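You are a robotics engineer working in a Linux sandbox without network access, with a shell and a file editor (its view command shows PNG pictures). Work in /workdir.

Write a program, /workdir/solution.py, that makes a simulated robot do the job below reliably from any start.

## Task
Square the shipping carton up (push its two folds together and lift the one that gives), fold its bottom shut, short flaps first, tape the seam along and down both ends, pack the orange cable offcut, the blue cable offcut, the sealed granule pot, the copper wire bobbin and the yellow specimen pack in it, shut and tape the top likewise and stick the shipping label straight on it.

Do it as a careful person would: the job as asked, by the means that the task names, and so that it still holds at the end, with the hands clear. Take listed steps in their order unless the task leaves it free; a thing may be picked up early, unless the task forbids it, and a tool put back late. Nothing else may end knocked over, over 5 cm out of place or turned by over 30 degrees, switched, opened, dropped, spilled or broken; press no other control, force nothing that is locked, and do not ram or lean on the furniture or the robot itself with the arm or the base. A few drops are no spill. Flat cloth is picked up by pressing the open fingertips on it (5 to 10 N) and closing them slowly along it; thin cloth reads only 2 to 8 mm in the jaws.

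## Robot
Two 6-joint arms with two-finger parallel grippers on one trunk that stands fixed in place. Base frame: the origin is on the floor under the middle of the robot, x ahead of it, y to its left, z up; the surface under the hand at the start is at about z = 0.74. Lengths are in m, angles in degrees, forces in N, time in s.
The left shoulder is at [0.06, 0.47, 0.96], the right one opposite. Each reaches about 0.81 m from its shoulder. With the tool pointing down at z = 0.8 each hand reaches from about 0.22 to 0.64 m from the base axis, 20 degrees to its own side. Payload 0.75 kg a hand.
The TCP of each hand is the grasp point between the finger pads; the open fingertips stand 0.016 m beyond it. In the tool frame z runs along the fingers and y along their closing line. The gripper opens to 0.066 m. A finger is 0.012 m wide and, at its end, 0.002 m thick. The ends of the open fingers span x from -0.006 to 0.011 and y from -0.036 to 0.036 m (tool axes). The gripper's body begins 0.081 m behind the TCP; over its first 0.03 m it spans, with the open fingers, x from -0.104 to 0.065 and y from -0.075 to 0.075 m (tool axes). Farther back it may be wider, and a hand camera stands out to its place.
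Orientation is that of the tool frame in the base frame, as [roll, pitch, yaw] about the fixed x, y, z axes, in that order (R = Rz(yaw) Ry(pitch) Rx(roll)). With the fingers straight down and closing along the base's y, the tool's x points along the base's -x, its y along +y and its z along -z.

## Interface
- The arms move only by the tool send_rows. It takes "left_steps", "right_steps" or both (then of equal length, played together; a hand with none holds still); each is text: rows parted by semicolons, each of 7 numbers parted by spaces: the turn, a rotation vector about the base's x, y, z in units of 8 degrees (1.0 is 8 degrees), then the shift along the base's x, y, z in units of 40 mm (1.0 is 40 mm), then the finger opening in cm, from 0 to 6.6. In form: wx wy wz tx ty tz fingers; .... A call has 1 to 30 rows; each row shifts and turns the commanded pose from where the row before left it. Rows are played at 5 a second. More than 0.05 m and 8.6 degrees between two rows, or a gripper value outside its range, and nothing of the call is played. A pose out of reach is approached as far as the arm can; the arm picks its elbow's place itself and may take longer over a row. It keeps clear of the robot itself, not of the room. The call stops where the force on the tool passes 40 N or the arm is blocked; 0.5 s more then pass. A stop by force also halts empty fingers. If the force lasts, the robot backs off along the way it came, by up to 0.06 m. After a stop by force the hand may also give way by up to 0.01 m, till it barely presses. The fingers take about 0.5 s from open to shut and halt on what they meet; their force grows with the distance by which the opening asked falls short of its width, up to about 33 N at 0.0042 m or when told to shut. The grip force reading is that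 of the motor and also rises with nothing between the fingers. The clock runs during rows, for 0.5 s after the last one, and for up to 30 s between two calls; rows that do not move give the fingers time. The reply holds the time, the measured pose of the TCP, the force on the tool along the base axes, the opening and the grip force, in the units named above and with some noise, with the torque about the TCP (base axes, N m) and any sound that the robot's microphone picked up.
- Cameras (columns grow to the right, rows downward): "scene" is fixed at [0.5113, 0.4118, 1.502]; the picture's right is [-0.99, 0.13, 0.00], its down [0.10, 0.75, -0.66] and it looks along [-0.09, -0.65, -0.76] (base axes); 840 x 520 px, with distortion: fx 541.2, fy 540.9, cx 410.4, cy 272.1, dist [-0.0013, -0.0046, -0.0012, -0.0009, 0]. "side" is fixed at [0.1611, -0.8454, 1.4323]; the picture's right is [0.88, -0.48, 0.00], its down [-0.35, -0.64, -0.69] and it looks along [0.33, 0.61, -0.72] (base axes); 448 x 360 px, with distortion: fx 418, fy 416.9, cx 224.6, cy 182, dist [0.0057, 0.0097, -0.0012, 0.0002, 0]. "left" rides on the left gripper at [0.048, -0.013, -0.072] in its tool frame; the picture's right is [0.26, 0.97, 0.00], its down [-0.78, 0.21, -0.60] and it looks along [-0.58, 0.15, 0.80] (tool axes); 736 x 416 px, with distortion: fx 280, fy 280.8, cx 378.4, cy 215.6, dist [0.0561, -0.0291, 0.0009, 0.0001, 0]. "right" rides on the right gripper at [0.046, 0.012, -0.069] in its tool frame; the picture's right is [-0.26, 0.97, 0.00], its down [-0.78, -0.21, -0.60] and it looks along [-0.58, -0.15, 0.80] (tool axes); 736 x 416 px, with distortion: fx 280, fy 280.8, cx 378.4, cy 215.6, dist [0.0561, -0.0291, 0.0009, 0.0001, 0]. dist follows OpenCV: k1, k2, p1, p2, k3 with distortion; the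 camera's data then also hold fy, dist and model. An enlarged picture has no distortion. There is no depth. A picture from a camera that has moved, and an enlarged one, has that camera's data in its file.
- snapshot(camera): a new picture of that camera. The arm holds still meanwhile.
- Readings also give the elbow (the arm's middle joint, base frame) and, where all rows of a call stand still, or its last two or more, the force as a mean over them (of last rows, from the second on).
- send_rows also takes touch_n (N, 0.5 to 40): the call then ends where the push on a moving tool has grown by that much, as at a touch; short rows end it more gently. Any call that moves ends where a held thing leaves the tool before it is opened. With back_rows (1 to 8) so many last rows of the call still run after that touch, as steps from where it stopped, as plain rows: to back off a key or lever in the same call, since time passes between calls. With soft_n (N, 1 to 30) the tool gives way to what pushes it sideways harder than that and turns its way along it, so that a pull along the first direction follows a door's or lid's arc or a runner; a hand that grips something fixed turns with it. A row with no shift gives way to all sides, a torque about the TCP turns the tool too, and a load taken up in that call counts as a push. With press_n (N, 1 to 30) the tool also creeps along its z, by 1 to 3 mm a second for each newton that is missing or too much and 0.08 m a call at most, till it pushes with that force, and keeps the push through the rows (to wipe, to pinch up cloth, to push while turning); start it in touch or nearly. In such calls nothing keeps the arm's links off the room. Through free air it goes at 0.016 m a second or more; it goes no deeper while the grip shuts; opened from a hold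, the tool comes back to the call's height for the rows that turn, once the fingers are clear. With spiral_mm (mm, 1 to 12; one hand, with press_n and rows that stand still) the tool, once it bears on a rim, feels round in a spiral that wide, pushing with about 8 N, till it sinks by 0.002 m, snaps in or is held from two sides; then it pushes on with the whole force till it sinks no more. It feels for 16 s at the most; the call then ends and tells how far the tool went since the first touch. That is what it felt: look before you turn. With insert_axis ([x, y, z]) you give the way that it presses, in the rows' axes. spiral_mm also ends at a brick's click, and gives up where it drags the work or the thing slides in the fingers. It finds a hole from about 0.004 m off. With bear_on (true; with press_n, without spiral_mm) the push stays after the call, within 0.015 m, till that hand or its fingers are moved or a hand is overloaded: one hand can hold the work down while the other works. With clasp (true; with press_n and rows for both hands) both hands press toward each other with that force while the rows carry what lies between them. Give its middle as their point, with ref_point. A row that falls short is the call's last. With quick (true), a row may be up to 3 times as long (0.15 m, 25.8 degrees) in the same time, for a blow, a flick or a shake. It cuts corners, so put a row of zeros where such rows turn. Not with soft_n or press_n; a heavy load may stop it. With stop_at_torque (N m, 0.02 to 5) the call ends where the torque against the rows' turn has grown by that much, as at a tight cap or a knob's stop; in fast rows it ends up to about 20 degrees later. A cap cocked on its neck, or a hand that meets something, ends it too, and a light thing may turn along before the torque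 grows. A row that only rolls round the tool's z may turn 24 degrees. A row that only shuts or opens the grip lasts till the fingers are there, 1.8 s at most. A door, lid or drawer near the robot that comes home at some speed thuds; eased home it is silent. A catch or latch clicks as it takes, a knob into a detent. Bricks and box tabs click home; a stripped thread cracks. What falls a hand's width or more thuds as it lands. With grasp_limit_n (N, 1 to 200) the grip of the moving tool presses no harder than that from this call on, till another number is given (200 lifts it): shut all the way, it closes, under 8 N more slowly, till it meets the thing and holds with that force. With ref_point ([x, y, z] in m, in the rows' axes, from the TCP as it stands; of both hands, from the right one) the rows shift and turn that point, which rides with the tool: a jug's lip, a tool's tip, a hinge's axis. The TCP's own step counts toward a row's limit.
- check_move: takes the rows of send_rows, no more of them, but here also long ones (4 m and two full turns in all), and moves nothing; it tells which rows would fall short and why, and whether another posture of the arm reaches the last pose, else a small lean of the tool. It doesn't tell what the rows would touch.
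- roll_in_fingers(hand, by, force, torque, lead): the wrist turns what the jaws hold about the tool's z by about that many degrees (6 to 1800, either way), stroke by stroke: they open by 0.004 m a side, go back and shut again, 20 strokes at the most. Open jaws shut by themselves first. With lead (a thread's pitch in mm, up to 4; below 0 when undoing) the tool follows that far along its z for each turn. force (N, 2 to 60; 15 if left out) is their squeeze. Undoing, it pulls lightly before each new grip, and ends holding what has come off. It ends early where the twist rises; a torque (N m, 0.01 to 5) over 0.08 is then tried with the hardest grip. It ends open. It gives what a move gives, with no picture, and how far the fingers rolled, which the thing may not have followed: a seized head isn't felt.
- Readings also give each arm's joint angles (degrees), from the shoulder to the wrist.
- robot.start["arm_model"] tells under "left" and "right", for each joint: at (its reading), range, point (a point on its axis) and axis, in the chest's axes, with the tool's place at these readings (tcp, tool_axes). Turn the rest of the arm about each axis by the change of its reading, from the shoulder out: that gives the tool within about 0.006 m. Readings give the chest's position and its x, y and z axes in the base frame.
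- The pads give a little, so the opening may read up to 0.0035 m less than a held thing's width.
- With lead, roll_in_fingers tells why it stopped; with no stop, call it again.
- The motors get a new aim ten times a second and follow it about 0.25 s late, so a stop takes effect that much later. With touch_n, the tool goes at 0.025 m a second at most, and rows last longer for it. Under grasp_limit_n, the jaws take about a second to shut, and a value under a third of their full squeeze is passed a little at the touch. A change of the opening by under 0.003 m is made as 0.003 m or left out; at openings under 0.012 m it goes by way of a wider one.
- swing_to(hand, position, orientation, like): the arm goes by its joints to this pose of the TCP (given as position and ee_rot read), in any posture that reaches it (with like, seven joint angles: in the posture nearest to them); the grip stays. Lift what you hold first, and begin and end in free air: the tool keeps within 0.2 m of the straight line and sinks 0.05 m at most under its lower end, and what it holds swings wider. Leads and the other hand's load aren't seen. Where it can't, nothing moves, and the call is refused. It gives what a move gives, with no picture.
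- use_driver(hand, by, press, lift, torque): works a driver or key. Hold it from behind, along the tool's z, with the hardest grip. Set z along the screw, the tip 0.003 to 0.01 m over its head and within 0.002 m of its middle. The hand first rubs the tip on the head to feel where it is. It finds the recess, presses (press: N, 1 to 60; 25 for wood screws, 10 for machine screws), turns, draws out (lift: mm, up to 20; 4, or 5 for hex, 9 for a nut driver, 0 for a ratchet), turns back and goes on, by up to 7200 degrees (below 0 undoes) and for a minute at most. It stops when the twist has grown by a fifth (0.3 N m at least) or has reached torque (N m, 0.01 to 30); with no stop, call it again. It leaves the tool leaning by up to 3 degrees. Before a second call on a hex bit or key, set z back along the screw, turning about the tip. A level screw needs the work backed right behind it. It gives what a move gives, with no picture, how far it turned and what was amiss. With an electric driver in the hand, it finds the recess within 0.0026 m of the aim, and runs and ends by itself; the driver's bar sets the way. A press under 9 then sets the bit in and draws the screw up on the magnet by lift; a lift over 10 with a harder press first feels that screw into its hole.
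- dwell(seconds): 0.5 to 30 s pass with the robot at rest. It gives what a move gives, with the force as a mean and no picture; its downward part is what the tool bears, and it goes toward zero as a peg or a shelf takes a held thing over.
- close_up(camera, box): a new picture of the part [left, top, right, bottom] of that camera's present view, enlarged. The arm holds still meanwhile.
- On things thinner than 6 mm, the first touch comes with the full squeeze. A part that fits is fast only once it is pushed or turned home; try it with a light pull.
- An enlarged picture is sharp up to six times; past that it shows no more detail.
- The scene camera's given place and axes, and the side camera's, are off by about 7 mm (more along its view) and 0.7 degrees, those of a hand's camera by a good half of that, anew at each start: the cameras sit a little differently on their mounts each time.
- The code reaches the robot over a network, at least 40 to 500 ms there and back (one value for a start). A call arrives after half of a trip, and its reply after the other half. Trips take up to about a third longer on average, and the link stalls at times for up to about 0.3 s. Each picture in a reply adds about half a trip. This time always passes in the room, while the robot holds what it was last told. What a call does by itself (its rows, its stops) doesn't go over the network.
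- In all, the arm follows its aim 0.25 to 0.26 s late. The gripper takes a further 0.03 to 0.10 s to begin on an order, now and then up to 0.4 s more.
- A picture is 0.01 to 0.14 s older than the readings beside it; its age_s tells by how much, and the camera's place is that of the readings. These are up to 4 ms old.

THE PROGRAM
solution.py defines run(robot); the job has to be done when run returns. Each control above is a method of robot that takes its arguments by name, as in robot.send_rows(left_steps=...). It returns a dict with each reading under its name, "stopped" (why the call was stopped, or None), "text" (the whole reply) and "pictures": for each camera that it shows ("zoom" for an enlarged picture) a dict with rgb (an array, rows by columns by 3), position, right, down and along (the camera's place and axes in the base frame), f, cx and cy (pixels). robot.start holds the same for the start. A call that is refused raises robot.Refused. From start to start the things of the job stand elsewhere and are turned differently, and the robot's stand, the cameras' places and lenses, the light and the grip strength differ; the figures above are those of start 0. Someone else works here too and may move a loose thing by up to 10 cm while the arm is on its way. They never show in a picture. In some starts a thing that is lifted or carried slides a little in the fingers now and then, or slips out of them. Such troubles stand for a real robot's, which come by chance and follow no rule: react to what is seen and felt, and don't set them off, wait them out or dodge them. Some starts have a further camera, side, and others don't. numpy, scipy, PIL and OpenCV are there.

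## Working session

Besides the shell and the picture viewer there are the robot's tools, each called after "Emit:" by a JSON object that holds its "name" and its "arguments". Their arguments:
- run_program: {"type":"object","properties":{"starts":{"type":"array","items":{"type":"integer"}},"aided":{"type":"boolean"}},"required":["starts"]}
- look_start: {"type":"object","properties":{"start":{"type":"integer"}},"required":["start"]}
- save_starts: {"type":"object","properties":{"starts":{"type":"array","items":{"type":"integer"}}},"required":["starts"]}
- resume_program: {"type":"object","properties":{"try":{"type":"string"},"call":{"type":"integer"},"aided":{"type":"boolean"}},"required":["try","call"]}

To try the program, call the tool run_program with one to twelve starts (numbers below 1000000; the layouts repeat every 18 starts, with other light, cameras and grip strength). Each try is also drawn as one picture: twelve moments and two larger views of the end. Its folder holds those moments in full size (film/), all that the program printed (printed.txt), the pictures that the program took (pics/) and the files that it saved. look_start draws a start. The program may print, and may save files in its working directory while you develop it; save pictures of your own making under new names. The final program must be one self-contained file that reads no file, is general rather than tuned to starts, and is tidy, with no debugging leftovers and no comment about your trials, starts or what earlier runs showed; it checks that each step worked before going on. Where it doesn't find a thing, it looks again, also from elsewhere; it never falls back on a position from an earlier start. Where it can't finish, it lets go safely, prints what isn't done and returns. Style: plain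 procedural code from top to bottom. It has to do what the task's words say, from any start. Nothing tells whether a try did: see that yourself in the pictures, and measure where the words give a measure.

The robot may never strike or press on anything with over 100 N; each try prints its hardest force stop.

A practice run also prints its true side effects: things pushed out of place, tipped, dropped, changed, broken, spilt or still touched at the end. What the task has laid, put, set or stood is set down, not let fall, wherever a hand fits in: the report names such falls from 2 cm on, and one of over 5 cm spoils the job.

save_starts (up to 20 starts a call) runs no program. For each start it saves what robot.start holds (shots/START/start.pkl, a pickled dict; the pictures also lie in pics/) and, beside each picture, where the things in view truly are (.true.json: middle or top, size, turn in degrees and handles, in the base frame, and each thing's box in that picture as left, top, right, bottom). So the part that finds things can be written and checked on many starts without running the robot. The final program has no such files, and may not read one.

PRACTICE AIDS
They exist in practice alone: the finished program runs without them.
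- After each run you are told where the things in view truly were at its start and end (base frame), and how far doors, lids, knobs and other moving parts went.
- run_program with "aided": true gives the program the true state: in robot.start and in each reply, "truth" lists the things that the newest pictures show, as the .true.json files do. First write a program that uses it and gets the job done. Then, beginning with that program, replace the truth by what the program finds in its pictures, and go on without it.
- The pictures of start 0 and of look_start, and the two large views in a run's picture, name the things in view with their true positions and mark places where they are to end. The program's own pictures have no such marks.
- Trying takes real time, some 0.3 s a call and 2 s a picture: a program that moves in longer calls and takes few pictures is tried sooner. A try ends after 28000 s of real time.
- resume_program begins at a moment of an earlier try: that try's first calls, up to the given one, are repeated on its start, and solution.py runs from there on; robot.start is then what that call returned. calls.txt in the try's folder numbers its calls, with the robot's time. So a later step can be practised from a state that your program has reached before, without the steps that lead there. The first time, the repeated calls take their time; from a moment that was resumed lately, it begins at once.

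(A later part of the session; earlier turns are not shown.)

```bash
cd /workdir; cat src/f_items.py src/g_carton.py
```

```text
# ---------------------------------------------------------------- moving the items

TIPS_ABOVE_FOOT = {ORANGE: 0.003, BLUE: 0.003, POT: 0.018, BOBBIN: 0.012, PACK: 0.009}
ANY_TILT = range(-40, 41, 10)


def item_gap(name):
    return min(OPEN, ITEMS[name][2] + 0.016)


def hold_on(name, place, R):
    """The TCP pose that holds an item at its place with this orientation."""
    tips = TIPS_ABOVE_FOOT[name] + item_gap(name) / 2 * abs(R[2, 1]) + 0.008 * abs(R[2, 0])
    middle = at_height(place, TABLE + max(tips + 0.008, ITEMS[name][3] / 2))
    return tip_at(middle + R[:, 2] * (TABLE + tips - middle[2]) / R[2, 2], R)[:2]


def usable(hand, name, p, R, cloud):
    return reaches(hand, p, R) and reaches(hand, p - 0.07 * R[:, 2], R) and room(p, R, item_gap(name), cloud) > 0.005


def holds(hand, name, place, cloud, tilts=ANY_TILT):
    """The orientations in which a hand can take an item at a place, the most upright first."""
    _, length, width, _ = ITEMS[name]
    out = azimuth(at_height(place, 0) - SHOULDER[hand])
    azimuths = out + np.arange(0, 360, 20) if length == width else (place[2], place[2] + 180)
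    leans = (0, -10, 10, -20, 20) if "cable" in name else (0, -8, 8) if name == PACK else (0,)
    ways = sorted(product(azimuths, tilts, leans), key=lambda w: abs(w[1]) + 1.5 * abs(w[2]) + abs(wrap(w[0] - out)) / 20)
    for az, tilt, lean in ways:
        R = rot(heading(az), lean) @ tool(az, tilt)
        if usable(hand, name, *hold_on(name, place, R), cloud):
            yield R


def plan_move(hand, name, spots):
    """An orientation to take an item in, and the first of the spots (x, y, azimuth) where it can be set down from that hold."""
    place, cloud = S["at"][name], obstacles(name)
    for R in islice(holds(hand, name, place, cloud), 30):
        for spot in spots():
            if usable(hand, name, *hold_on(name, spot, rot(Z, spot[2] - place[2]) @ R), cloud):
                return R, spot
    return None, None


def has(hand, name):
    return abs(opening(hand) - ITEMS[name][2] + 0.002) < 0.008


def let_go(hand, gap=OPEN, away=None):
    """Open the fingers and draw them back, or some other way."""
    S["load"].pop(hand, None)
    grip(hand, gap)
    move(hand, shifted(hand, -0.05 * S["aim"][hand][1][:, 2] + 0.02 * Z if away is None else away), step=0.02)


def take(hand, name, R):
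    """Look at an item once more, grip it and lift it a little; true if it is in the fingers."""
    was = S["at"][name]
    eye = raised(hand, at_height(was, TABLE + 0.02) - 0.13 * R[:, 2] + 0.04 * R[:, 0], R, 0.89)
    if not seek(name, [look_from(hand, *eye)], was):
        search(name)
    now = S["at"][name]
    now[2] = was[2] if name in (POT, BOBBIN) else was[2] + wrap(now[2] - was[2], 180)
    p, R = hold_on(name, now, rot(Z, now[2] - was[2]) @ R)
    above = p - 0.045 * R[:, 2]
    if np.linalg.norm((now - was) * [1, 1, 0.001]) > 0.012 or travel(**{hand: (above, R, item_gap(name))}):
        return False
    settle(**{hand: (above, R)})
    touch(hand, p - above, 12)
    if pose(hand)[0][2] < p[2] + 0.008:
        grip(hand, 0)
        p, R = pose(hand)
        if has(hand, name) and not move(hand, shifted(hand, Z * 0.03), step=0.012) and has(hand, name):
            S["load"][hand] = (S["clouds"].pop(name) - p) @ R
            S["held"] = (at_height(now, TABLE + ITEMS[name][3] / 2) - p) @ R
            return True
    let_go(hand, item_gap(name))
    return False


def holding_at(name, spot, R, floor):
    """The TCP position at which the held item stands on a spot."""
    return at_height(spot, floor + ITEMS[name][3] / 2) - R @ S["held"]


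def set_down(hand, name, spot, R):
    """Carry the item that the hand holds to a spot on the table and set it down there; true if it got there."""
    p = holding_at(name, spot, R, TABLE)
    if not travel(**{hand: (p + Z * 0.03, R)}) and has(hand, name):
        settle(**{hand: (p + Z * 0.03, R)})
        touch(hand, -Z * 0.033, 12)
    there = has(hand, name) and np.linalg.norm(pose(hand)[0] - p) < 0.018
    if has(hand, name) and not there:
        touch(hand, -Z * 0.25, 12)
    let_go(hand, item_gap(name))
    note(name, spot)
    return there


def move_item(hand, name, spots):
    """Move an item to one of the spots. False if this hand finds no way to."""
    for _ in range(7):
        R, spot = plan_move(hand, name, spots)
        if R is None:
            return False
        turn = spot[2] - S["at"][name][2]
        if take(hand, name, R):
            if set_down(hand, name, spot, rot(Z, turn) @ R):
                return True
            search(name)
    raise Failed("the %s could not be moved" % name)


def free_spots(name, wanted, y_range, also=lambda spot: True):
    """A function that lists the free places on the table for an item, nearest to the wanted one first."""
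    def spots():
        tree, az = cKDTree(obstacles(name)[:, :2]), S["at"][name][2]
        grid = plan_grid((S["edge"] + 0.03, 0.6), y_range, 0, 0.02).reshape(-1, 3)[:, :2]
        found, foot = 0, filled(item_corners(name) * [1, 1, 0], 0.02)
        for x, y in grid[np.argsort(np.linalg.norm(grid - wanted, axis=1))]:
            for turn in (0, 30, -30, 60, -60, 90, -90, 120, -120, 150, -150, 180):
                points = frame(x, y, az + turn)(foot)[:, :2]
                inside = (points.min(0) > (S["edge"] + 0.025, y_range[0])).all() and points[:, 1].max() < y_range[1]
                if inside and tree.query(points)[0].min() > 0.032 and also((x, y, az + turn)):
                    yield A([x, y, az + turn])
                    found += 1
            if found > 60:
                return
    return spots


def press_on(hand, name, gap, points):
    """The most upright orientation in which a hand's fingertips can press on a thing at all these points, or None."""
    cloud = obstacles(name)
    for tilt, turn in product(range(0, 56, 5), (0, -15, -30, 15)):
        R = tool(azimuth(points[0] - SHOULDER[hand]) + turn, tilt)
        if margin([(hand, tip_at(p, R, gap)) for p in points], cloud) > 0.01:
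            return R
    return None


def give(hand, p):
    """How far a hand's command has to lie below a surface at p for each newton of push."""
    return 0.005 * np.linalg.norm((p - SHOULDER[hand])[:2]) ** 2


def draw_near(hand, name):
    """Draw an item that a hand cannot grip toward its shoulder, under the fingertips."""
    top = at_height(S["at"][name], TABLE + ITEMS[name][3] + 0.004)
    ways = [0.07 * heading(azimuth(SHOULDER[hand] - top) + turn) for turn in (0, 20, -20, 40, -40, 70, -70)]
    way = max(ways, key=lambda d: min(0.02, *(apart(S["clouds"][name] + k * d, obstacles(name)) for k in (0.5, 1))))
    R = press_on(hand, name, 0.015, [top, top + way])
    if R is None or travel(**{hand: tip_at(top + Z * 0.025, R, 0.015)}):
        raise Failed("the %s is out of reach" % name)
    settle(**{hand: tip_at(top + Z * 0.025, R)})
    move(hand, *(tip_at(p - Z * 4 * give(hand, p), R) for p in (top, top + way)), step=0.006)
    move(hand, shifted(hand, Z * 0.06), step=0.02)
    note(name, S["at"][name] + way)


def hand_over(name, giver, taker, tilts=ANY_TILT):
    """Put an item where both hands reach it."""
    for _ in range(3):
        cloud = obstacles(name)
        spots = free_spots(name, (0.3, 0), (-0.1, 0.2), lambda spot: any(R is not None for R in holds(taker, name, spot, cloud, tilts)))
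        if move_item(giver, name, spots):
            return travel(**{giver: REST[giver]})
        draw_near(giver, name)
    raise Failed("the %s is out of reach" % name)


def on_table():
    return [name for name in ITEMS if name not in S["packed"]]


def check_items():
    """See whether the items still lie where they did."""
    views = [look_from("left", (0.27, y, 1.12), tool(0)) for y in (0.1, 0.24)]
    for name in [name for name in on_table() if not seek(name, views, S["at"][name])]:
        if not seek(name, [look_from("left", *vantage("left", around(S["at"][name], 0.1), slope=65))], S["at"][name]):
            search(name)


def clear_table(y_from):
    """Put the items that lie to the right of y_from, where the carton will be handled, farther left."""
    for _ in range(4):
        check_items()
        in_the_way = sorted((name for name in on_table() if (S["clouds"][name][:, :2] < (0.58, y_from)).all(1).any()), key=lambda name: -S["at"][name][1])
        if not in_the_way:
            return
        for name in in_the_way:
            if not move_item("left", name, free_spots(name, (0.38, 0.3), (y_from + 0.02, S["side"] - 0.03))):
                travel(left=REST["left"])
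                hand_over(name, "right", "left")
    raise Failed("there is no room for the carton")


# ---------------------------------------------------------------- the carton

HALF_LENGTH, HALF_WIDTH, HALF_HEIGHT, FLAP = 0.1235, 0.0885, 0.0505, 0.085
MIDDLE = {"lying": TABLE + HALF_WIDTH, "bottom up": TABLE + 0.136, "upright": TABLE + 0.0555}
# S["box"] holds x, y, the azimuth of its length, how far its walls are out of square, and how far its upper flaps are folded in:
# the short ones ahead and behind, the long ones on the left and on the right


def carton_parts(box, stance):
    """The corners of the carton's body and of its flaps."""
    x, y, az, skew = box[:4]
    along, across = X * HALF_LENGTH, heading(90 + skew) * HALF_WIDTH
    parts = [A([a * along + b * across + c * Z * HALF_HEIGHT for a, b, c in product((1, -1), repeat=3)])]
    for up, angles in ((Z, box[4:]), (-Z, [0] * 4 * (stance != "upright"))):
        for (out, side), angle in zip(((along, across), (-along, across), (across, along), (-across, along)), angles):
            tip = FLAP * (up * cos(angle) - unit(out) * sin(angle))
            parts.append(A([out + up * (HALF_HEIGHT + 0.002 * sin(angle)) + k * tip + j * (side - 0.003 * unit(side)) for k in (0, 1) for j in (1, -1)]))
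    return [frame(x, y, az, MIDDLE[stance])(part @ rot(X, 90 * (stance == "lying")).T) for part in parts]


def note_carton(box, stance=None):
    S["box"], S["stance"] = A(box, float), stance or S["stance"]
    body, *flaps = carton_parts(S["box"], S["stance"])
    faces = [body[[0, 1, 2, 3]], body[[4, 5, 6, 7]], body[[0, 1, 4, 5]], body[[2, 3, 6, 7]], *flaps]
    S["clouds"]["carton"] = np.concatenate([np.linspace(np.linspace(a, b, 16), np.linspace(c, d, 16), 16).reshape(-1, 3) for a, b, c, d in faces])
    S["clouds"].pop("flat", None)


def carton_axes():
    """The carton's middle on the floor, its azimuth, and the directions along it and across it."""
    x, y, az = S["box"][:3]
    return A([x, y, 0]), az, heading(az), heading(az + 90)


def best_fit(views, shape, guess, spread):
    """Fit a shape near a guess and, unless its outline agrees well, from other places up to 0.1 m off. None if none agrees."""
    best = (0.55, None)
    for dx, dy in sorted(product((0, 0.07, -0.07), repeat=2), key=np.linalg.norm):
        x, _, agree = fit(views, shape, guess + np.r_[dx, dy, np.zeros(len(guess) - 2)], spread, (36, 24, 16, 10, 6, 4, 3))
        best = max(best, (agree[:, 0].sum() / max(60, agree[:, 1].sum()), x), key=lambda tried: tried[0])
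        if best[0] > 0.75:
            break
    S["agreement"] = best[0]
    return best[1]


def see_carton(hands=HANDS, loose=15):
    """Look at the carton and note its pose and how its flaps stand; they may be as many degrees from their noted angles as loose says."""
    for turn, slope in ((0, 50), (25, 60), (-25, 40)):
        travel(**{h: vantage(h, S["clouds"]["carton"], {"left": -75, "right": 80}[h] + turn, slope) for h in hands})
        box = best_fit([look(h) for h in hands], lambda x: [("card", carton_parts(x, S["stance"]))], S["box"], [0.03, 0.03, 10, 6] + [loose] * 4)
        if box is not None:
            return note_carton(box)
    raise Failed("the carton was not found")


def see_flat():
    for turn, slope in ((0, 62), (25, 50), (-25, 70)):
        views = [look_from("right", *vantage("right", S["clouds"]["flat"], 20 + turn, slope))]
        flat = best_fit(views, flat_shape, S["at"]["flat"], (0.03, 0.03, 10))
        if flat is not None:
            return note("flat", flat)
    raise Failed("the flat carton was not found")


# ---------------------------------------------------------------- holding it between both hands

STEEP_TILT, LOW_TILT, SPLAY = 40, 80, 30
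OFF_MIDDLE = 0.023  # how far from the middle of its walls' height the carton is clasped to be turned over
SQUEEZE, LAG = 0.006, 0.01  # how far into its wall each hand is sent at first; how far the two together are to stay behind that


def clasp_on(point, az, tilt, spin, clear=-SQUEEZE):
    """Waypoints that put the open fingertips of both hands at the carton's end walls, on either side of a point."""
    poses = {}
    for hand, inward, R in (("left", heading(az), tool(az, tilt, -spin)), ("right", -heading(az), tool(az + 180, max(tilt, LOW_TILT), spin))):
        poses[hand] = tip_at(point - inward * (HALF_LENGTH + clear), R, OPEN)
    return poses


def together(poses, **options):
    """Play a list of waypoints for both hands."""
    return go(**{h: [both[h] for both in poses] for h in HANDS}, **options)


def carry(keys):
    """Clasp the carton at the first of some poses, each given as for clasp_on, carry it through the others and let go."""
    if travel(**clasp_on(*keys[0], 0.022)):
        raise Failed("the hands could not get to the carton's ends")
    settle(**clasp_on(*keys[0], 0.022))
    squeeze = SQUEEZE
    together([clasp_on(*keys[0])], step=0.005, hold=1)
    legs = [np.linspace(a, b, int(np.abs((b - a) / [0.012, 0.012, 0.012, 3, 4, 6]).max()) + 2) for a, b in zip(*[[np.r_[key] for key in keys[k:]] for k in (0, 1)])]
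    for way in [part for leg in legs for part in np.array_split(leg[1:], len(leg) // 9 + 1)]:
        lag = sum(sign * (S["aim"][h][0] - pose(h)[0]) @ heading(way[0][3]) for h, sign in zip(HANDS, (1, -1)))
        squeeze = np.clip(squeeze + (LAG - lag) / 2.5, 0.003, 0.012); dbg(way,lag,squeeze)
        if together([clasp_on(k[:3], *k[3:], -squeeze) for k in way]):
            drop = min(fingertips(h)[2] for h in HANDS) - keys[-1][0][2]
            go(**{h: [shifted(h, -Z * drop)] for h in HANDS}, step=0.008)
            break
    apart_by = unit(at_height(fingertips("left") - fingertips("right"), 0)) * 0.03
    go(left=[shifted("left", apart_by)], right=[shifted("right", -apart_by)], step=0.006)
    for h in HANDS:
        rebase(h)
```

```bash
cd /workdir; cat src/h_square.py src/i_flaps.py
```

```text
# ---------------------------------------------------------------- squaring the carton up

FOLD, SHORT_WALL = 0.2055, 0.17  # from the flat carton's middle to its folds; from a fold to the next crease
GYRATION = 0.125  # of the flat carton, on the table
LYING_CLASP, FLIP_HEIGHT = TABLE + 0.13, TABLE + 0.23


def knife(p, az, tilt, gap, finger=1):
    """The waypoint with one finger above the other and the lower one's tip at p, or with finger -1 the upper one's."""
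    R = max((tool(az, tilt, roll) for roll in (90, -90)), key=lambda R: -R[0, 0])
    return tip_at(p + R[:, 1] * np.sign(R[2, 1]) * finger * (gap / 2 + 0.001), R, gap)


def at_folds(flat, clear, z):
    """Waypoints that put the shut left hand at the left fold, and the slightly open right hand at the right one."""
    middle, reach = at_height(flat, z), heading(flat[2]) * (FOLD + clear)
    return {"left": knife(middle - reach, flat[2], 40, 0), "right": knife(middle + reach, flat[2] + 180, 35, 0.013)}


def tube_of(flat, skew=0):
    """The carton that a flat one opens into."""
    return np.r_[flat[:2] - heading(flat[2])[:2] * (0.085 + HALF_WIDTH * sin(skew)), flat[2], skew, 0, 0, 0, 0]


def squaring_place():
    """The place for the flat carton that leaves most room for opening it and turning it over."""
    cloud = obstacles("flat", *ITEMS)
    tree = cKDTree(cloud)

    def worth(flat):
        point = at_height(tube_of(flat), LYING_CLASP)
        poses = [*at_folds(flat, 0.015, TABLE + 0.02).items(), *clasp_on(point, flat[2], 90, 90, 0.025).items(),
                 *clasp_on(at_height(point, FLIP_HEIGHT), flat[2], 90, 180).items()]
        swept = np.concatenate([frame(*flat)(flat_rim), frame(*flat)(leaning)])
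        least = min(tree.query(swept)[0].min(), flat[0] - S["edge"] - 0.035, margin(poses, cloud), 0.025)
        return least - 0.03 * np.linalg.norm((flat - [0.35, -0.3, -90]) * [1, 1, 0.004])

    flat_rim = filled(FLAT, 0.03)
    leaning = A([(-FOLD - k * lean, t, k) for t in np.linspace(-0.137, 0.137, 10) for k in np.arange(0, 0.13, 0.02) for lean in (0, 0.5, 1)])
    return max(map(A, product(np.arange(0.32, 0.43, 0.015), np.arange(-0.36, -0.14, 0.02), (-96, -90, -84))), key=worth)


def drag_plan(flat, goal):
    """Where on the flat carton to press, in which orientation, and to which pose to draw it next.

    Drawn at a point beside the line of its middle it turns; a turn may so need a longer way than the goal asks for."""
    cloud = obstacles("flat", "platform")
    for share, turn, extra, ahead in product((1, 0.7, 0.4), (1, 0.5, 0), (0, 0.03, -0.03, 0.06, -0.06, 0.1), (0.03, 0, 0.07, -0.03)):
        step = (goal - flat) * [share, share, turn] + Y * extra
        way = np.linalg.norm(step[:2]) + 1e-6
        spot = A([ahead, -GYRATION ** 2 * np.radians(step[2]) / way, 0.011]) @ rot(Z, azimuth(step) - flat[2] - step[2] / 2).T
        if (np.abs(spot[:2]) < (0.15, 0.09)).all() and apart(frame(*flat + step)(filled(FLAT, 0.02)), cloud) > 0.01:
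            R = press_on("right", "flat", OPEN, [frame(*at)(spot) for at in (flat, flat + step)])
            if R is not None:
                return spot, R, flat + step
    raise Failed("there is no room to draw the flat carton")


def drag_flat(goal):
    """Slide the flat carton to its place under the fingertips."""
    for tries in range(8):
        see_flat()
        flat = S["at"]["flat"]
        if np.linalg.norm((flat - goal) * [1, 1, 0.0025]) < 0.012 + 0.002 * tries:
            return
        spot, R, target = drag_plan(flat, goal)
        way = [tip_at(frame(*at)(spot) - Z * 7 * give("right", frame(*at)(spot)), rot(Z, at[2] - (flat[2] + target[2]) / 2) @ R, OPEN) for at in (flat, target)]
        travel(right=(at_height(way[0][0], TABLE + 0.055), *way[0][1:]))
        move("right", *way, step=0.008, turn=2); print('  spot',f3(spot),'to',f3(target[:2]),'%d'%target[2])
        move("right", shifted("right", at_height(S["aim"]["right"][0] - pose("right")[0], 0)), step=0.004)
        move("right", shifted("right", Z * 0.06), step=0.02)
        note("flat", target)
    raise Failed("the flat carton could not be drawn to where both hands reach it")


def open_flat():
    """Push the folds together and lift the right one, over and past the upright, since the creases spring back."""
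    flat = S["at"]["flat"]
    e = heading(flat[2])
    travel(**at_folds(flat, 0.015, TABLE + 0.025))
    settle(**at_folds(flat, 0.015, TABLE + 0.025))
    together([at_folds(flat, 0.015, TABLE - 0.002)], step=0.006)
    go(left=[shifted("left", e * 0.017 - Z * 0.002)], right=[shifted("right", -e * 0.019)], step=0.004)
    show('push')
    start, hinge = pose("right")[0], at_height(flat, TABLE + 0.007) + e * (FOLD - SHORT_WALL - 0.004)

    def swing(w):
        return e * cos(w) + Z * sin(w)

    def on_top(first, last, depth):
        """The upper fingertip presses on the top wall, so that the carton cannot slide away; the lower finger lies behind the fold."""
        return [knife(hinge + SHORT_WALL * swing(w) - 0.024 * e - depth * Z, flat[2] + 180, np.interp(w, (84, 130), (35, 12)), 0.032, -1)
                for w in np.linspace(first, last, int(abs(last - first) / 2) + 1)]

    move("right", *[(start + SHORT_WALL * (swing(w) - swing(2)) - 0.006 * swing(w),) for w in range(4, 75, 2)]); show(74,'right')
    p, R = S["aim"]["right"]
    move("right", *[(p + R[:, 1] * np.sign(R[2, 1]) * (gap - 0.013) / 2, R, gap) for gap in (0.019, 0.025, 0.032)], hold=2); show('fork','right')
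    depth = 0.004 + 15 * give("right", hinge)
    move("right", *on_top(84, 84, depth), step=0.004, hold=2); show(80,'right')
    move("left", shifted("left", -e * 0.06 + Z * 0.03), shifted("left", -e * 0.14 + Z * 0.1), step=0.025); show('gone','right')
    move("right", *on_top(84, 133, depth)); show(136,'right')
    wait(25)
    move("right", *on_top(133, 90, 0.006)); show(90,'right')
    move("right", shifted("right", Z * 0.04 + e * 0.03), step=0.006)
    note_carton(tube_of(flat), "lying")
    see_carton(loose=2)


# ---------------------------------------------------------------- turning it over and moving it

def work_place():
    return A([np.clip(S["edge"] + 0.115, 0.35, 0.385), -0.17, -47])


def standing_place(y, keys):
    """A place near y for the carton to stand squarely before the robot, with room for the hands at the clasps that keys gives for it."""
    cloud = obstacles("carton", *ITEMS)

    def worth(place):
        body = filled(carton_parts(np.r_[place, np.zeros(5)], "upright")[0], 0.03)
        hands = margin([pair for key in keys(place) for pair in clasp_on(*key, 0.015).items()], cloud)
        return min(hands, apart(body, cloud), place[0] - S["edge"] - 0.06, 0.025) - 0.05 * np.linalg.norm(place[:2] - [work_place()[0], y])

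    return max((A([x, y + dy, -90]) for x in np.arange(0.3, 0.4, 0.015) for dy in np.arange(-0.08, 0.11, 0.02)), key=worth)


def stand_bottom_up():
    """Clasp the lying carton and turn its bottom flaps up."""
    centre, az, e, n = carton_axes()
    rise = LYING_CLASP - MIDDLE["lying"]

    def standing(place):
        return [(at_height(place, z) + X * rise, -90, 90, 180) for z in (FLIP_HEIGHT, MIDDLE["bottom up"] + OFF_MIDDLE - 0.002)]

    place, point = standing_place(-0.17, standing), at_height(centre, LYING_CLASP) - e * rise * sin(S["box"][3]) - n * OFF_MIDDLE
    carry([(point, az, 90, 90), *((at_height(point, FLIP_HEIGHT), az, 90, spin) for spin in (90, 180)), *standing(place)])
    note_carton(np.r_[place, S["box"][3], 0, 0, 0, 0], "bottom up")
    see_carton(loose=3)


def flap_grips(box, splay, gap, lift=0):
    """Waypoints that put both hands' fingers astride the upper short flaps, with these bent outward by splay."""
    grips = {}
    for hand, side in (("left", -1), ("right", 1)):
        out = side * heading(box[2] + box[3])
        hinge = at_height(box, carton_top() - 0.006 + lift) + side * heading(box[2]) * (HALF_LENGTH - 0.002)
        R = max((tool(azimuth(-out), SPLAY, roll) for roll in (90, -90)), key=lambda R: -R[0, 0])
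        grips[hand] = tip_at(hinge + 0.06 * (Z * cos(splay[hand]) + out * sin(splay[hand])), R, gap)
    return grips


def carry_to(place):
    """Lift the standing carton by its short flaps and set it down at another place, with its walls square."""
    for _ in range(4):
        box, goal, splayed = S["box"][:4], np.r_[place, 0], {h: SPLAY for h in HANDS}
        now = {"left": -S["box"][5], "right": -S["box"][4]}
        travel(**flap_grips(box, now, OPEN, 0.05))
        settle(**flap_grips(box, now, OPEN, 0.05))
        together([flap_grips(box, now, OPEN), flap_grips(box, splayed, 0.04), flap_grips(box, splayed, 0)], step=0.008, hold=4)
        print('  gaps',*['%.1f'%(opening(h)*1e3) for h in HANDS])
        way = [flap_grips(box + (goal - box) * k, splayed, 0, 0.02) for k in np.linspace(0, 1, 9)]
        together([*way, flap_grips(goal, splayed, 0, -0.001)], step=0.008, turn=3, hold=1)
        together([flap_grips(goal, splayed, 0.06)] * 3 + [flap_grips(goal, splayed, 0.06, 0.06)], step=0.015)
        note_carton(np.r_[goal, -SPLAY / 2, -SPLAY / 2, S["box"][6:]])
        see_carton(loose=10)
        if np.linalg.norm((S["box"][:4] - goal) * [1, 1, 0.003, 0.004]) < 0.022:
            return
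    raise Failed("the carton could not be put in place")


def slide_to(place, within=0.022):
    """Clasp the standing carton by its end walls and slide it to another place."""
    for _ in range(4):
        if np.linalg.norm((S["box"][:3] - place) * [1, 1, 0.003]) < within:
            return
        carry([(at_height(at, MIDDLE[S["stance"]]), at[2], STEEP_TILT, 0) for at in (S["box"], place)])
        note_carton(np.r_[place, S["box"][3:]])
        see_carton(loose=3)


def stand_upright():
    """Slide the carton round until it stands squarely before the robot, clasp it and turn its taped bottom down."""
    def turning(place):
        high, start, end = [at_height(place, z) for z in (FLIP_HEIGHT - 0.01, MIDDLE["bottom up"] - OFF_MIDDLE, MIDDLE["upright"] + OFF_MIDDLE - 0.002)]
        return [(start, place[2], LOW_TILT, 180), (high, place[2], 90, 180), (high, place[2], 90, 0), (end, place[2], LOW_TILT, 0)]

    place = standing_place(-0.22, turning)
    clear_table(place[1] + 0.31); print('  place',place)
    slide_to(place)
    carry(turning(S["box"][:3]))
    note_carton(np.r_[S["box"][:3], -S["box"][3], 0, 0, 0, 0], "upright")
    see_carton(loose=5)


# ---------------------------------------------------------------- the flaps

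def carton_top():
    return MIDDLE[S["stance"]] + HALF_HEIGHT + 0.003


def bend_pair(out, hinge, facing, angles, seconds):
    """Bend two opposite flaps at once, hold them so that the creases take it, and ease them back. False if they jam on the way.

    The right hand takes the flap that lies toward out. Hinge is the hinges' distance from the middle and their depth below the top;
    facing gives a hand's orientation at a fold angle; angles are those to begin at, to bend to and to come back to."""
    middle, ways = at_height(S["box"], carton_top() - hinge[1]), {"left": -out, "right": out}
    first, last, back = angles

    def on_flaps(t):
        return {h: tip_at(middle + way * hinge[0] + rot(np.cross(way, Z), t) @ (0.064 * Z + 0.004 * way), facing(h, t), 0) for h, way in ways.items()}

    def bend(a, b):
        return together([on_flaps(t) for t in np.linspace(a, b, int(abs(b - a) / 6) + 2)])

    if travel(**{h: (p + Z * 0.05, R, gap) for h, (p, R, gap) in on_flaps(first).items()}):
        return False
    together([on_flaps(first)], step=0.015)
    for a, b in zip(*[np.linspace(first, last, 9)[k:] for k in (0, 1)]):
        jammed = bend(a, b) or sum((pose(h)[0] - S["aim"][h][0]) @ way for h, way in ways.items()) > 0.042; show(int(b)) if b>last-1 or jammed else None
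        if jammed:
            break
    else:
        show('bent')
        wait(seconds)
    bend(b, first if jammed else back)
    go(**{h: [shifted(h, way * 0.02), shifted(h, way * 0.03 + Z * 0.08)] for h, way in ways.items()})
    return not jammed


def fold_short_flaps():
    """They spring back by two fifths, so they are bent far into the carton; the long flaps would jam on them else."""
    _, az, e, _ = carton_axes()

    def facing(hand, t):
        return tool(az, np.interp(t, (90, 140), (36, 23))) if hand == "left" else tool(az + 180, 18)

    bend_pair(e, (0.12, 0.006), facing, (min(S["box"][4:6]) - 22, 147, 70), 30)
    note_carton(np.r_[S["box"][:4], 88, 88, S["box"][6:]])
    see_carton()
    return min(S["box"][4:6]) > 70


def fold_long_flaps():
    _, az, _, n = carton_axes()

    def facing(hand, _):
        return tool(az - 38, 48) if hand == "left" else tool(az + 127, 40)

    folded = bend_pair(-n, (0.0865, 0.002), facing, (min(S["box"][6:]) - 28, 98, 35), 5)
    note_carton(np.r_[S["box"][:6], [53 if folded else 8] * 2])
    see_carton()
    return min(S["box"][6:]) > 40


def shut_flaps():
    for _ in range(4):
        slide_to(work_place(), 0.04)
        if fold_short_flaps() and fold_long_flaps():
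            return
    raise Failed("the flaps could not be folded shut")
```

```bash
cd /workdir; cat src/j_tape.py src/k_pack.py src/l_label.py
```

```text
# ---------------------------------------------------------------- the tape gun

GUN_GRIP, GUN_TILT, GUN_HANG = 0.052, 25, 52  # where on its handle it is taken, at what tilt, and how far it then swings in the fingers
FIRST_LEAN, LAST_LEAN = 61, -68  # of the gun on the two end walls


def gun_in_hand(x):
    """The gun's origin and axes in the tool frame, from how far it has swung and twisted, and slid along its three axes."""
    G = rot(Z, 180) @ rot(Y, x[0]) @ DOWN @ rot(Z, x[1])
    return A([0.002, 0, -0.009]) - G @ (A([GUN_GRIP - 0.004, 0, 0]) + x[2:5]), G


def roller_at(p, forward, lean):
    """The waypoint that puts the gun's roller at p, its nose leaning that far from straight down toward the way it goes."""
    origin, G = gun_in_hand(S["gun"])
    nose, roll = forward * sin(lean) - Z * cos(lean), -forward * cos(lean) - Z * sin(lean)
    R = np.stack([nose, roll, np.cross(nose, roll)], 1) @ G.T
    return p - R @ (origin + G @ ROLLER), R


def gun_grip(place, tilt):
    return at_height(frame(*place)(X * GUN_GRIP), TABLE + 0.021), tool(place[2], tilt, 180)


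def take_gun():
    for _ in range(4):
        was = S["at"][GUN]
        if not seek(GUN, [look_from("right", *vantage("right", S["clouds"][GUN], was[2], 70))]):
            search(GUN)
        p, R = gun_grip(S["at"][GUN], GUN_TILT)
        travel(right=(p - 0.05 * R[:, 2], R, 0.045))
        settle(right=(p - 0.05 * R[:, 2], R))
        if not touch("right", 0.05 * R[:, 2], 12):
            grip("right", 0, hold=4)
            move("right", shifted("right", Z * 0.1, tool(S["at"][GUN][2], 35, 180)), step=0.006, turn=1)
            move("right", shifted("right", Z * 0.08), step=0.012, hold=2)
            if 0.015 < opening("right") < 0.027:
                S["gun"] = A([GUN_HANG, 0, 0, 0, 0], float)
                origin, G = gun_in_hand(S["gun"])
                S["load"]["right"] = origin + np.concatenate([filled(part, 0.025) for part in (HANDLE, ROLL, NOSE)]) @ G.T
                del S["clouds"][GUN]
                return
        let_go("right", 0.045)
    raise Failed("the tape gun could not be taken")


def put_gun_back():
    """Nose first, so that it swings level in the fingers as it comes down."""
    place = S.setdefault("gun home", S["at"][GUN])
    p, R = gun_grip(place, 33)
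    travel(right=(p + Z * 0.1, R))
    move("right", (p + Z * 0.002,), step=0.006, hold=2)
    let_go("right", 0.045)
    note(GUN, place)


def see_gun():
    """Hold the gun over the seam and measure, looking along the seam, how it hangs in the fingers."""
    centre, az, e, _ = carton_axes()
    travel(right=roller_at(at_height(centre, carton_top() + 0.1) + e * 0.03, -e, 0))

    def shape(x):
        (p, R), (origin, G) = pose("right"), gun_in_hand(x)
        return [("tape", [p + (origin + part @ G.T) @ R.T for part in (ROLL, BAND)])]

    whole = pose("right")[0] + S["load"]["right"] @ pose("right")[1].T
    for turn, slope in ((0, 15), (15, 30), (-15, 25)):
        view = look_from("left", *vantage("left", whole, az + turn, slope))
        x, _, agree = fit([view], shape, S["gun"], (8, 0.7, 0.006, 0.002, 0.004), (30, 20, 12, 8, 5, 3))
        if agree[0, 0] > max(14, 0.25 * agree[0, 1]):
            S["gun"] = x
            return
    raise Failed("the tape gun was not seen in the hand")


def tape_seam():
    """Run the tape up the far end, along the seam and down the near end, while the left hand holds the flaps and the carton."""
    centre, az, e, n = carton_axes()
    top, wall = at_height(centre, carton_top()), HALF_LENGTH + ROLLER_RADIUS

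    def roller(along, up, lean, press=0):
        """A waypoint for the roller; press is in newtons, downward."""
        p = top + e * along + Z * up
        return roller_at(p - press * give("right", p) * (1.3 * Z + 0.3 * n), -e, lean)

    def roll(*points, step=0.004):
        move("right", *(roller(*point) for point in points), step=step, turn=3, hold=1)
        where(points[-1])

    def holding(along, press):
        return top + e * along - Z * (0.002 + press * give("left", top + e * along))

    def hold_down(R, gap):
        travel(left=tip_at(top + Z * 0.075, R, gap))
        move("left", tip_at(holding(0, 15), R), step=0.006, hold=1); show('hold','left')

    def stick_to_wall(side, up, lean):
        """Push the roller on an end wall until the tape is heard to unroll, and a little more; gives where it is then aimed."""
        S["heard"] = ""
        for depth in np.arange(0.008, 0.025, 0.004):
            roll((side * (wall - depth), up, lean), step=0.003)
            if "rip" in S["heard"]:
                break
        return side * (wall - depth - 0.005)

    travel(right=roller(wall + 0.02, -0.04, FIRST_LEAN))
    settle(right=roller(wall + 0.02, -0.04, FIRST_LEAN))
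    hold_down(tool(az, 48), OPEN)
    at = stick_to_wall(1, -0.04, FIRST_LEAN)
    roll((at, -0.046, FIRST_LEAN), (at, 0.02, FIRST_LEAN), step=0.003)
    move("left", tip_at(holding(-0.07, 11), tool(az, 48)), step=0.008)
    roll((wall, 0.04, 50), (0.104, 0.035, 0), step=0.008)
    settle(right=roller(0.104, 0.035, 0))
    roll((0.104, ROLLER_RADIUS, 0, 14))
    roll((0.04, ROLLER_RADIUS, 0, 14))
    move("left", shifted("left", Z * 0.07), shifted("left", Z * 0.1 + n * 0.16))
    roll((-0.04, ROLLER_RADIUS, 0, 14), (-0.118, ROLLER_RADIUS, -5, 14))
    roll((-0.125, 0.03, -10), (-wall - 0.014, 0.015, LAST_LEAN), step=0.008)
    hold_down(tool(-90, 48), 0)
    roll((-wall - 0.014, -0.018, LAST_LEAN))
    at = stick_to_wall(-1, -0.018, LAST_LEAN)
    roll((at, -0.055, LAST_LEAN), step=0.003)
    roll((-wall - 0.03, -0.045, -50), (-wall - 0.04, 0.08, -25), step=0.008)
    move("left", shifted("left", Z * 0.07), shifted("left", Z * 0.1 + n * 0.16))
    note_carton(np.r_[S["box"][:4], 90, 90, 90, 90])


def is_taped():
    """Look from both ends whether tape, which is of a stronger colour than the card beside it, lies along the seam and down the walls."""
    centre, az, e, n = carton_axes()
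    top, shares = at_height(centre, carton_top() - 0.004), []
    for hand, out in (("left", -e), ("right", e)):
        lines = np.linspace(top, top + out * 0.112, 12), top + out * HALF_LENGTH - np.outer(np.linspace(0.014, 0.034, 5), Z)
        view = look_from(hand, *vantage(hand, np.concatenate(lines), azimuth(-out), 35))
        for line in lines:
            pixels = project(view, line + np.multiply.outer((0, 0.05, -0.05), n)[:, None])
            middle, *beside = sample(np.float32(view["strength"]), pixels)
            shares.append(np.mean((middle > np.median(beside) + 0.15) | ~in_sight(view, pixels)[0])); print('   tape',f3(middle,100),'|',f3([np.median(beside)],100),'unseen',(~in_sight(view, pixels)[0]).sum())
    return min(shares) > 0.9


def tape_up():
    for _ in range(3):
        slide_to(work_place(), 0.04)
        take_gun()
        see_gun()
        tape_seam()
        put_gun_back()
        see_carton(loose=20)
        if is_taped():
            return
    raise Failed("the tape does not lie all along the seam and down both ends")


# ---------------------------------------------------------------- packing

FLOOR = TABLE + 0.006
# where each item goes: along the carton, across it and above its floor, and the hand's tilt and lean;
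# the two tall ones stand on each other in the middle, clear of the short flaps
PACKING = {ORANGE: (-0.024, 0.047, 0, 0, 23), BLUE: (-0.024, -0.047, 0, 0, -23), POT: (0.002, 0, -0.003, 0, 0),
           BOBBIN: (0.002, 0, 0.037, 0, 0), PACK: (-0.071, 0, 0, -13, 0)}


def way_in(name, aside):
    """Waypoints over the carton, just above its flaps, between them, and with the held item in its place; the hand enters in the middle."""
    centre, az, e, n = carton_axes()
    along, across, up, tilt, lean = PACKING[name]
    entering, placing = tool(az, 1.5 * tilt), rot(e, lean) @ tool(az, tilt)
    p = holding_at(name, centre + e * along + n * aside, entering, FLOOR)
    end = holding_at(name, centre + e * along + n * across, placing, FLOOR + up)
    return (p + Z * 0.21, entering), (p + Z * (0.135 + up / 2), entering), (p + Z * (0.055 + up / 3), entering), (end + Z * 0.014, placing)


def put_in(name):
    """Lower the item that the right hand holds into the carton and let go; true if it got there."""
    for aside in (0, -0.006, 0.006, -0.012, 0.012):
        travel(right=way_in(name, aside)[0])
        see_carton(["left"], 5)
        over, above, between, low = way_in(name, aside)
        if not has("right", name):
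            break
        move("right", over, above, step=0.015)
        settle(right=above)
        for point in (between, low):
            move("right", point, step=0.008, turn=3); show('in','right')
            if pose("right")[0][2] > point[0][2] + 0.009:
                break
        else:
            touch("right", -Z * 0.015, 12); show('down','right')
            there = has("right", name)
            let_go("right", item_gap(name), Z * 0.045)
            move("right", above, over, step=0.02)
            return there
        move("right", between, over, step=0.02)
    if has("right", name):
        raise Failed("the %s would not go into the carton" % name)
    let_go("right", OPEN, Z * 0.02)
    return False


def pack(name):
    """The left hand passes an item to the right one, which reaches into the carton."""
    tilts = [PACKING[name][3]]
    for _ in range(8):
        R = next(holds("right", name, S["at"][name], obstacles(name), tilts), None)
        if R is None:
            travel(right=REST["right"])
            hand_over(name, "left", "right", tilts)
            continue
        travel(left=REST["left"])
        if take("right", name, R):
            if put_in(name):
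                return S["packed"].append(name)
            search(name)
    raise Failed("the %s could not be packed" % name)


# ---------------------------------------------------------------- the label

PINCH, LABEL_TILT = A([-0.045, 0.016, 0]), 82  # where on its free end it is pinched, from the side
BESIDE_SEAM = 0.041


def pinching(place, z, way, gap):
    """The waypoint at which the left hand pinches a label at this place and height; way is the hand's turn against it, and its roll."""
    return tip_at(frame(*place, z)(PINCH), tool(place[2] + way[0], LABEL_TILT, way[1]), gap)


def label_place():
    centre, az, _, n = carton_axes()
    return np.r_[(centre + BESIDE_SEAM * n)[:2], az]


def held_label(x, way):
    """The three parts of the pinched label in the tool frame, from how far it has slid and turned there, and how far it droops."""
    p, R, _ = pinching(np.zeros(3), 0, way, 0)
    level = R.T @ tool(way[0], 90, way[1])
    corner, parts = frame(*x[:3], 0)(-X * LABEL[0] / 2 - PINCH), []
    for droop in (0, x[3], x[3] + x[4]):
        piece = block((0, LABEL[0] / 3), (-LABEL[1] / 2, LABEL[1] / 2), (0,)) @ (rot(Z, x[2]) @ rot(Y, droop)).T + corner
        corner = piece[2:].mean(0)
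        parts.append(piece @ R @ level + TIP * Z)
    return parts


def take_label():
    """Pinch the label's free end, peel it off the feeder and hold it over the carton. Gives the way it is held and how it lies in the fingers."""
    for _ in range(4):
        travel(right=REST["right"])
        if not seek("label", [look_from("left", *vantage("left", S["clouds"]["label"], None, 60))]):
            search("label")
        place, goal, cloud = S["at"]["label"], label_place(), obstacles("label")
        way = max(product((-55, -45, -63, -35), (90, -90)), key=lambda way: min(0.012, margin(
            [("left", pinching(at, z, way, 0.024)) for at, z in ((place, LABEL[2]), (goal, carton_top() + 0.03))], cloud)))
        p, R, gap = pinching(place, LABEL[2] + 0.002, way, 0.024)
        if travel(left=(p - 0.04 * R[:, 2], R, gap)):
            continue
        settle(left=(p - 0.04 * R[:, 2], R))
        move("left", (p,), step=0.008, hold=1)
        grip("left", 0, hold=4)
        move("left", *((p + Z * up - heading(place[2]) * back,) for up, back in ((0.012, 0.003), (0.027, 0.011), (0.047, 0.03), (0.1, 0.05))), step=0.006)
        hanging = A([0, 0, 0, 30, 15])
        S["load"]["left"] = np.concatenate(held_label(hanging, way))
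        travel(left=pinching(goal, carton_top() + 0.075, way, 0))
        p, R = pose("left")
        for turn, slope in ((0, 70), (-40, 60), (30, 55)):
            view = look_from("right", *vantage("right", p + S["load"]["left"] @ R.T, goal[2] + 150 + turn, slope))
            x, _, agree = fit([view], lambda x: [("white", [p + part @ R.T for part in held_label(x, way)])], hanging, (0.006, 0.006, 8, 10, 10), (24, 16, 10, 6, 4, 3)); print('  held',way,f3(x[:2]),x[2:],agree)
            if agree[0, 0] > max(20, 0.45 * agree[0, 1]):
                return way, x
        del S["load"]["left"]
        if not seek("label", [look_from("right", *vantage("right", S["clouds"]["label"], None, 60))]):
            return way, hanging
    raise Failed("the label could not be peeled off the feeder")


def stick_label():
    """Lay the label beside the seam, far end first, and press it down all over."""
    way, held = take_label()
    goal, top, e = label_place(), carton_top() - 0.004, heading(S["box"][2])
    hand_at = np.r_[(frame(*goal)(PINCH) - rot(Z, goal[2] - held[2]) @ (PINCH + np.r_[held[:2], 0]))[:2], goal[2] - held[2]]

    def lowered(along, up, gap=0):
        return pinching(hand_at + along * e, top + up, way, gap)

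    def pressing(along, press, gap=0.052):
        p = at_height(goal, top) + along * e
        return tip_at(p + Z * (-press * give("right", p) if press else 0.014), tool(goal[2] + 180, 20), gap)

    def dab(*alongs, gap=0.052):
        move("right", *(pressing(along, press, gap) for along in alongs for press in (0, 9, 9, 9, 0)), step=0.007)

    settle(left=lowered(0.018, 0.075)[:2])
    move("left", lowered(0.016, 0.05), lowered(0.008, 0.033), lowered(0, 0.015), step=0.004, hold=1)
    p, R, gap = pressing(0.044, 0)
    travel(right=(p + Z * 0.04, R, gap))
    dab(0.044, 0.028)
    move("right", pressing(0.006, 0), pressing(0.006, 9), step=0.007, hold=2)
    move("left", lowered(0, 0.02, 0.012), hold=3)
    move("left", shifted("left", -0.05 * S["aim"]["left"][1][:, 2]), step=0.005)
    let_go("left")
    dab(0.006, -0.012, -0.03, -0.046)
    dab(-0.046, -0.02, 0.01, 0.04, gap=0.02)
    move("right", shifted("right", Z * 0.08))


def check_label():
    see_carton(loose=1)
    goal, top = label_place(), carton_top() - 0.004
    sheet = block(*A(LABEL[:2])[:, None] * [-0.5, 0.5], (0,))
    for hand, az in (("right", 80), ("left", -75), ("right", 40)):
        view = look_from(hand, *vantage(hand, frame(*goal, top)(sheet), az, 65))
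        place = refine([view], lambda x: [("white", [frame(*x, top)(sheet)])], goal); print('  label',place,goal)
        if place is not None and abs(place[2] - goal[2]) < 6:
            return
    raise Failed("the label does not lie straight on the carton")
```

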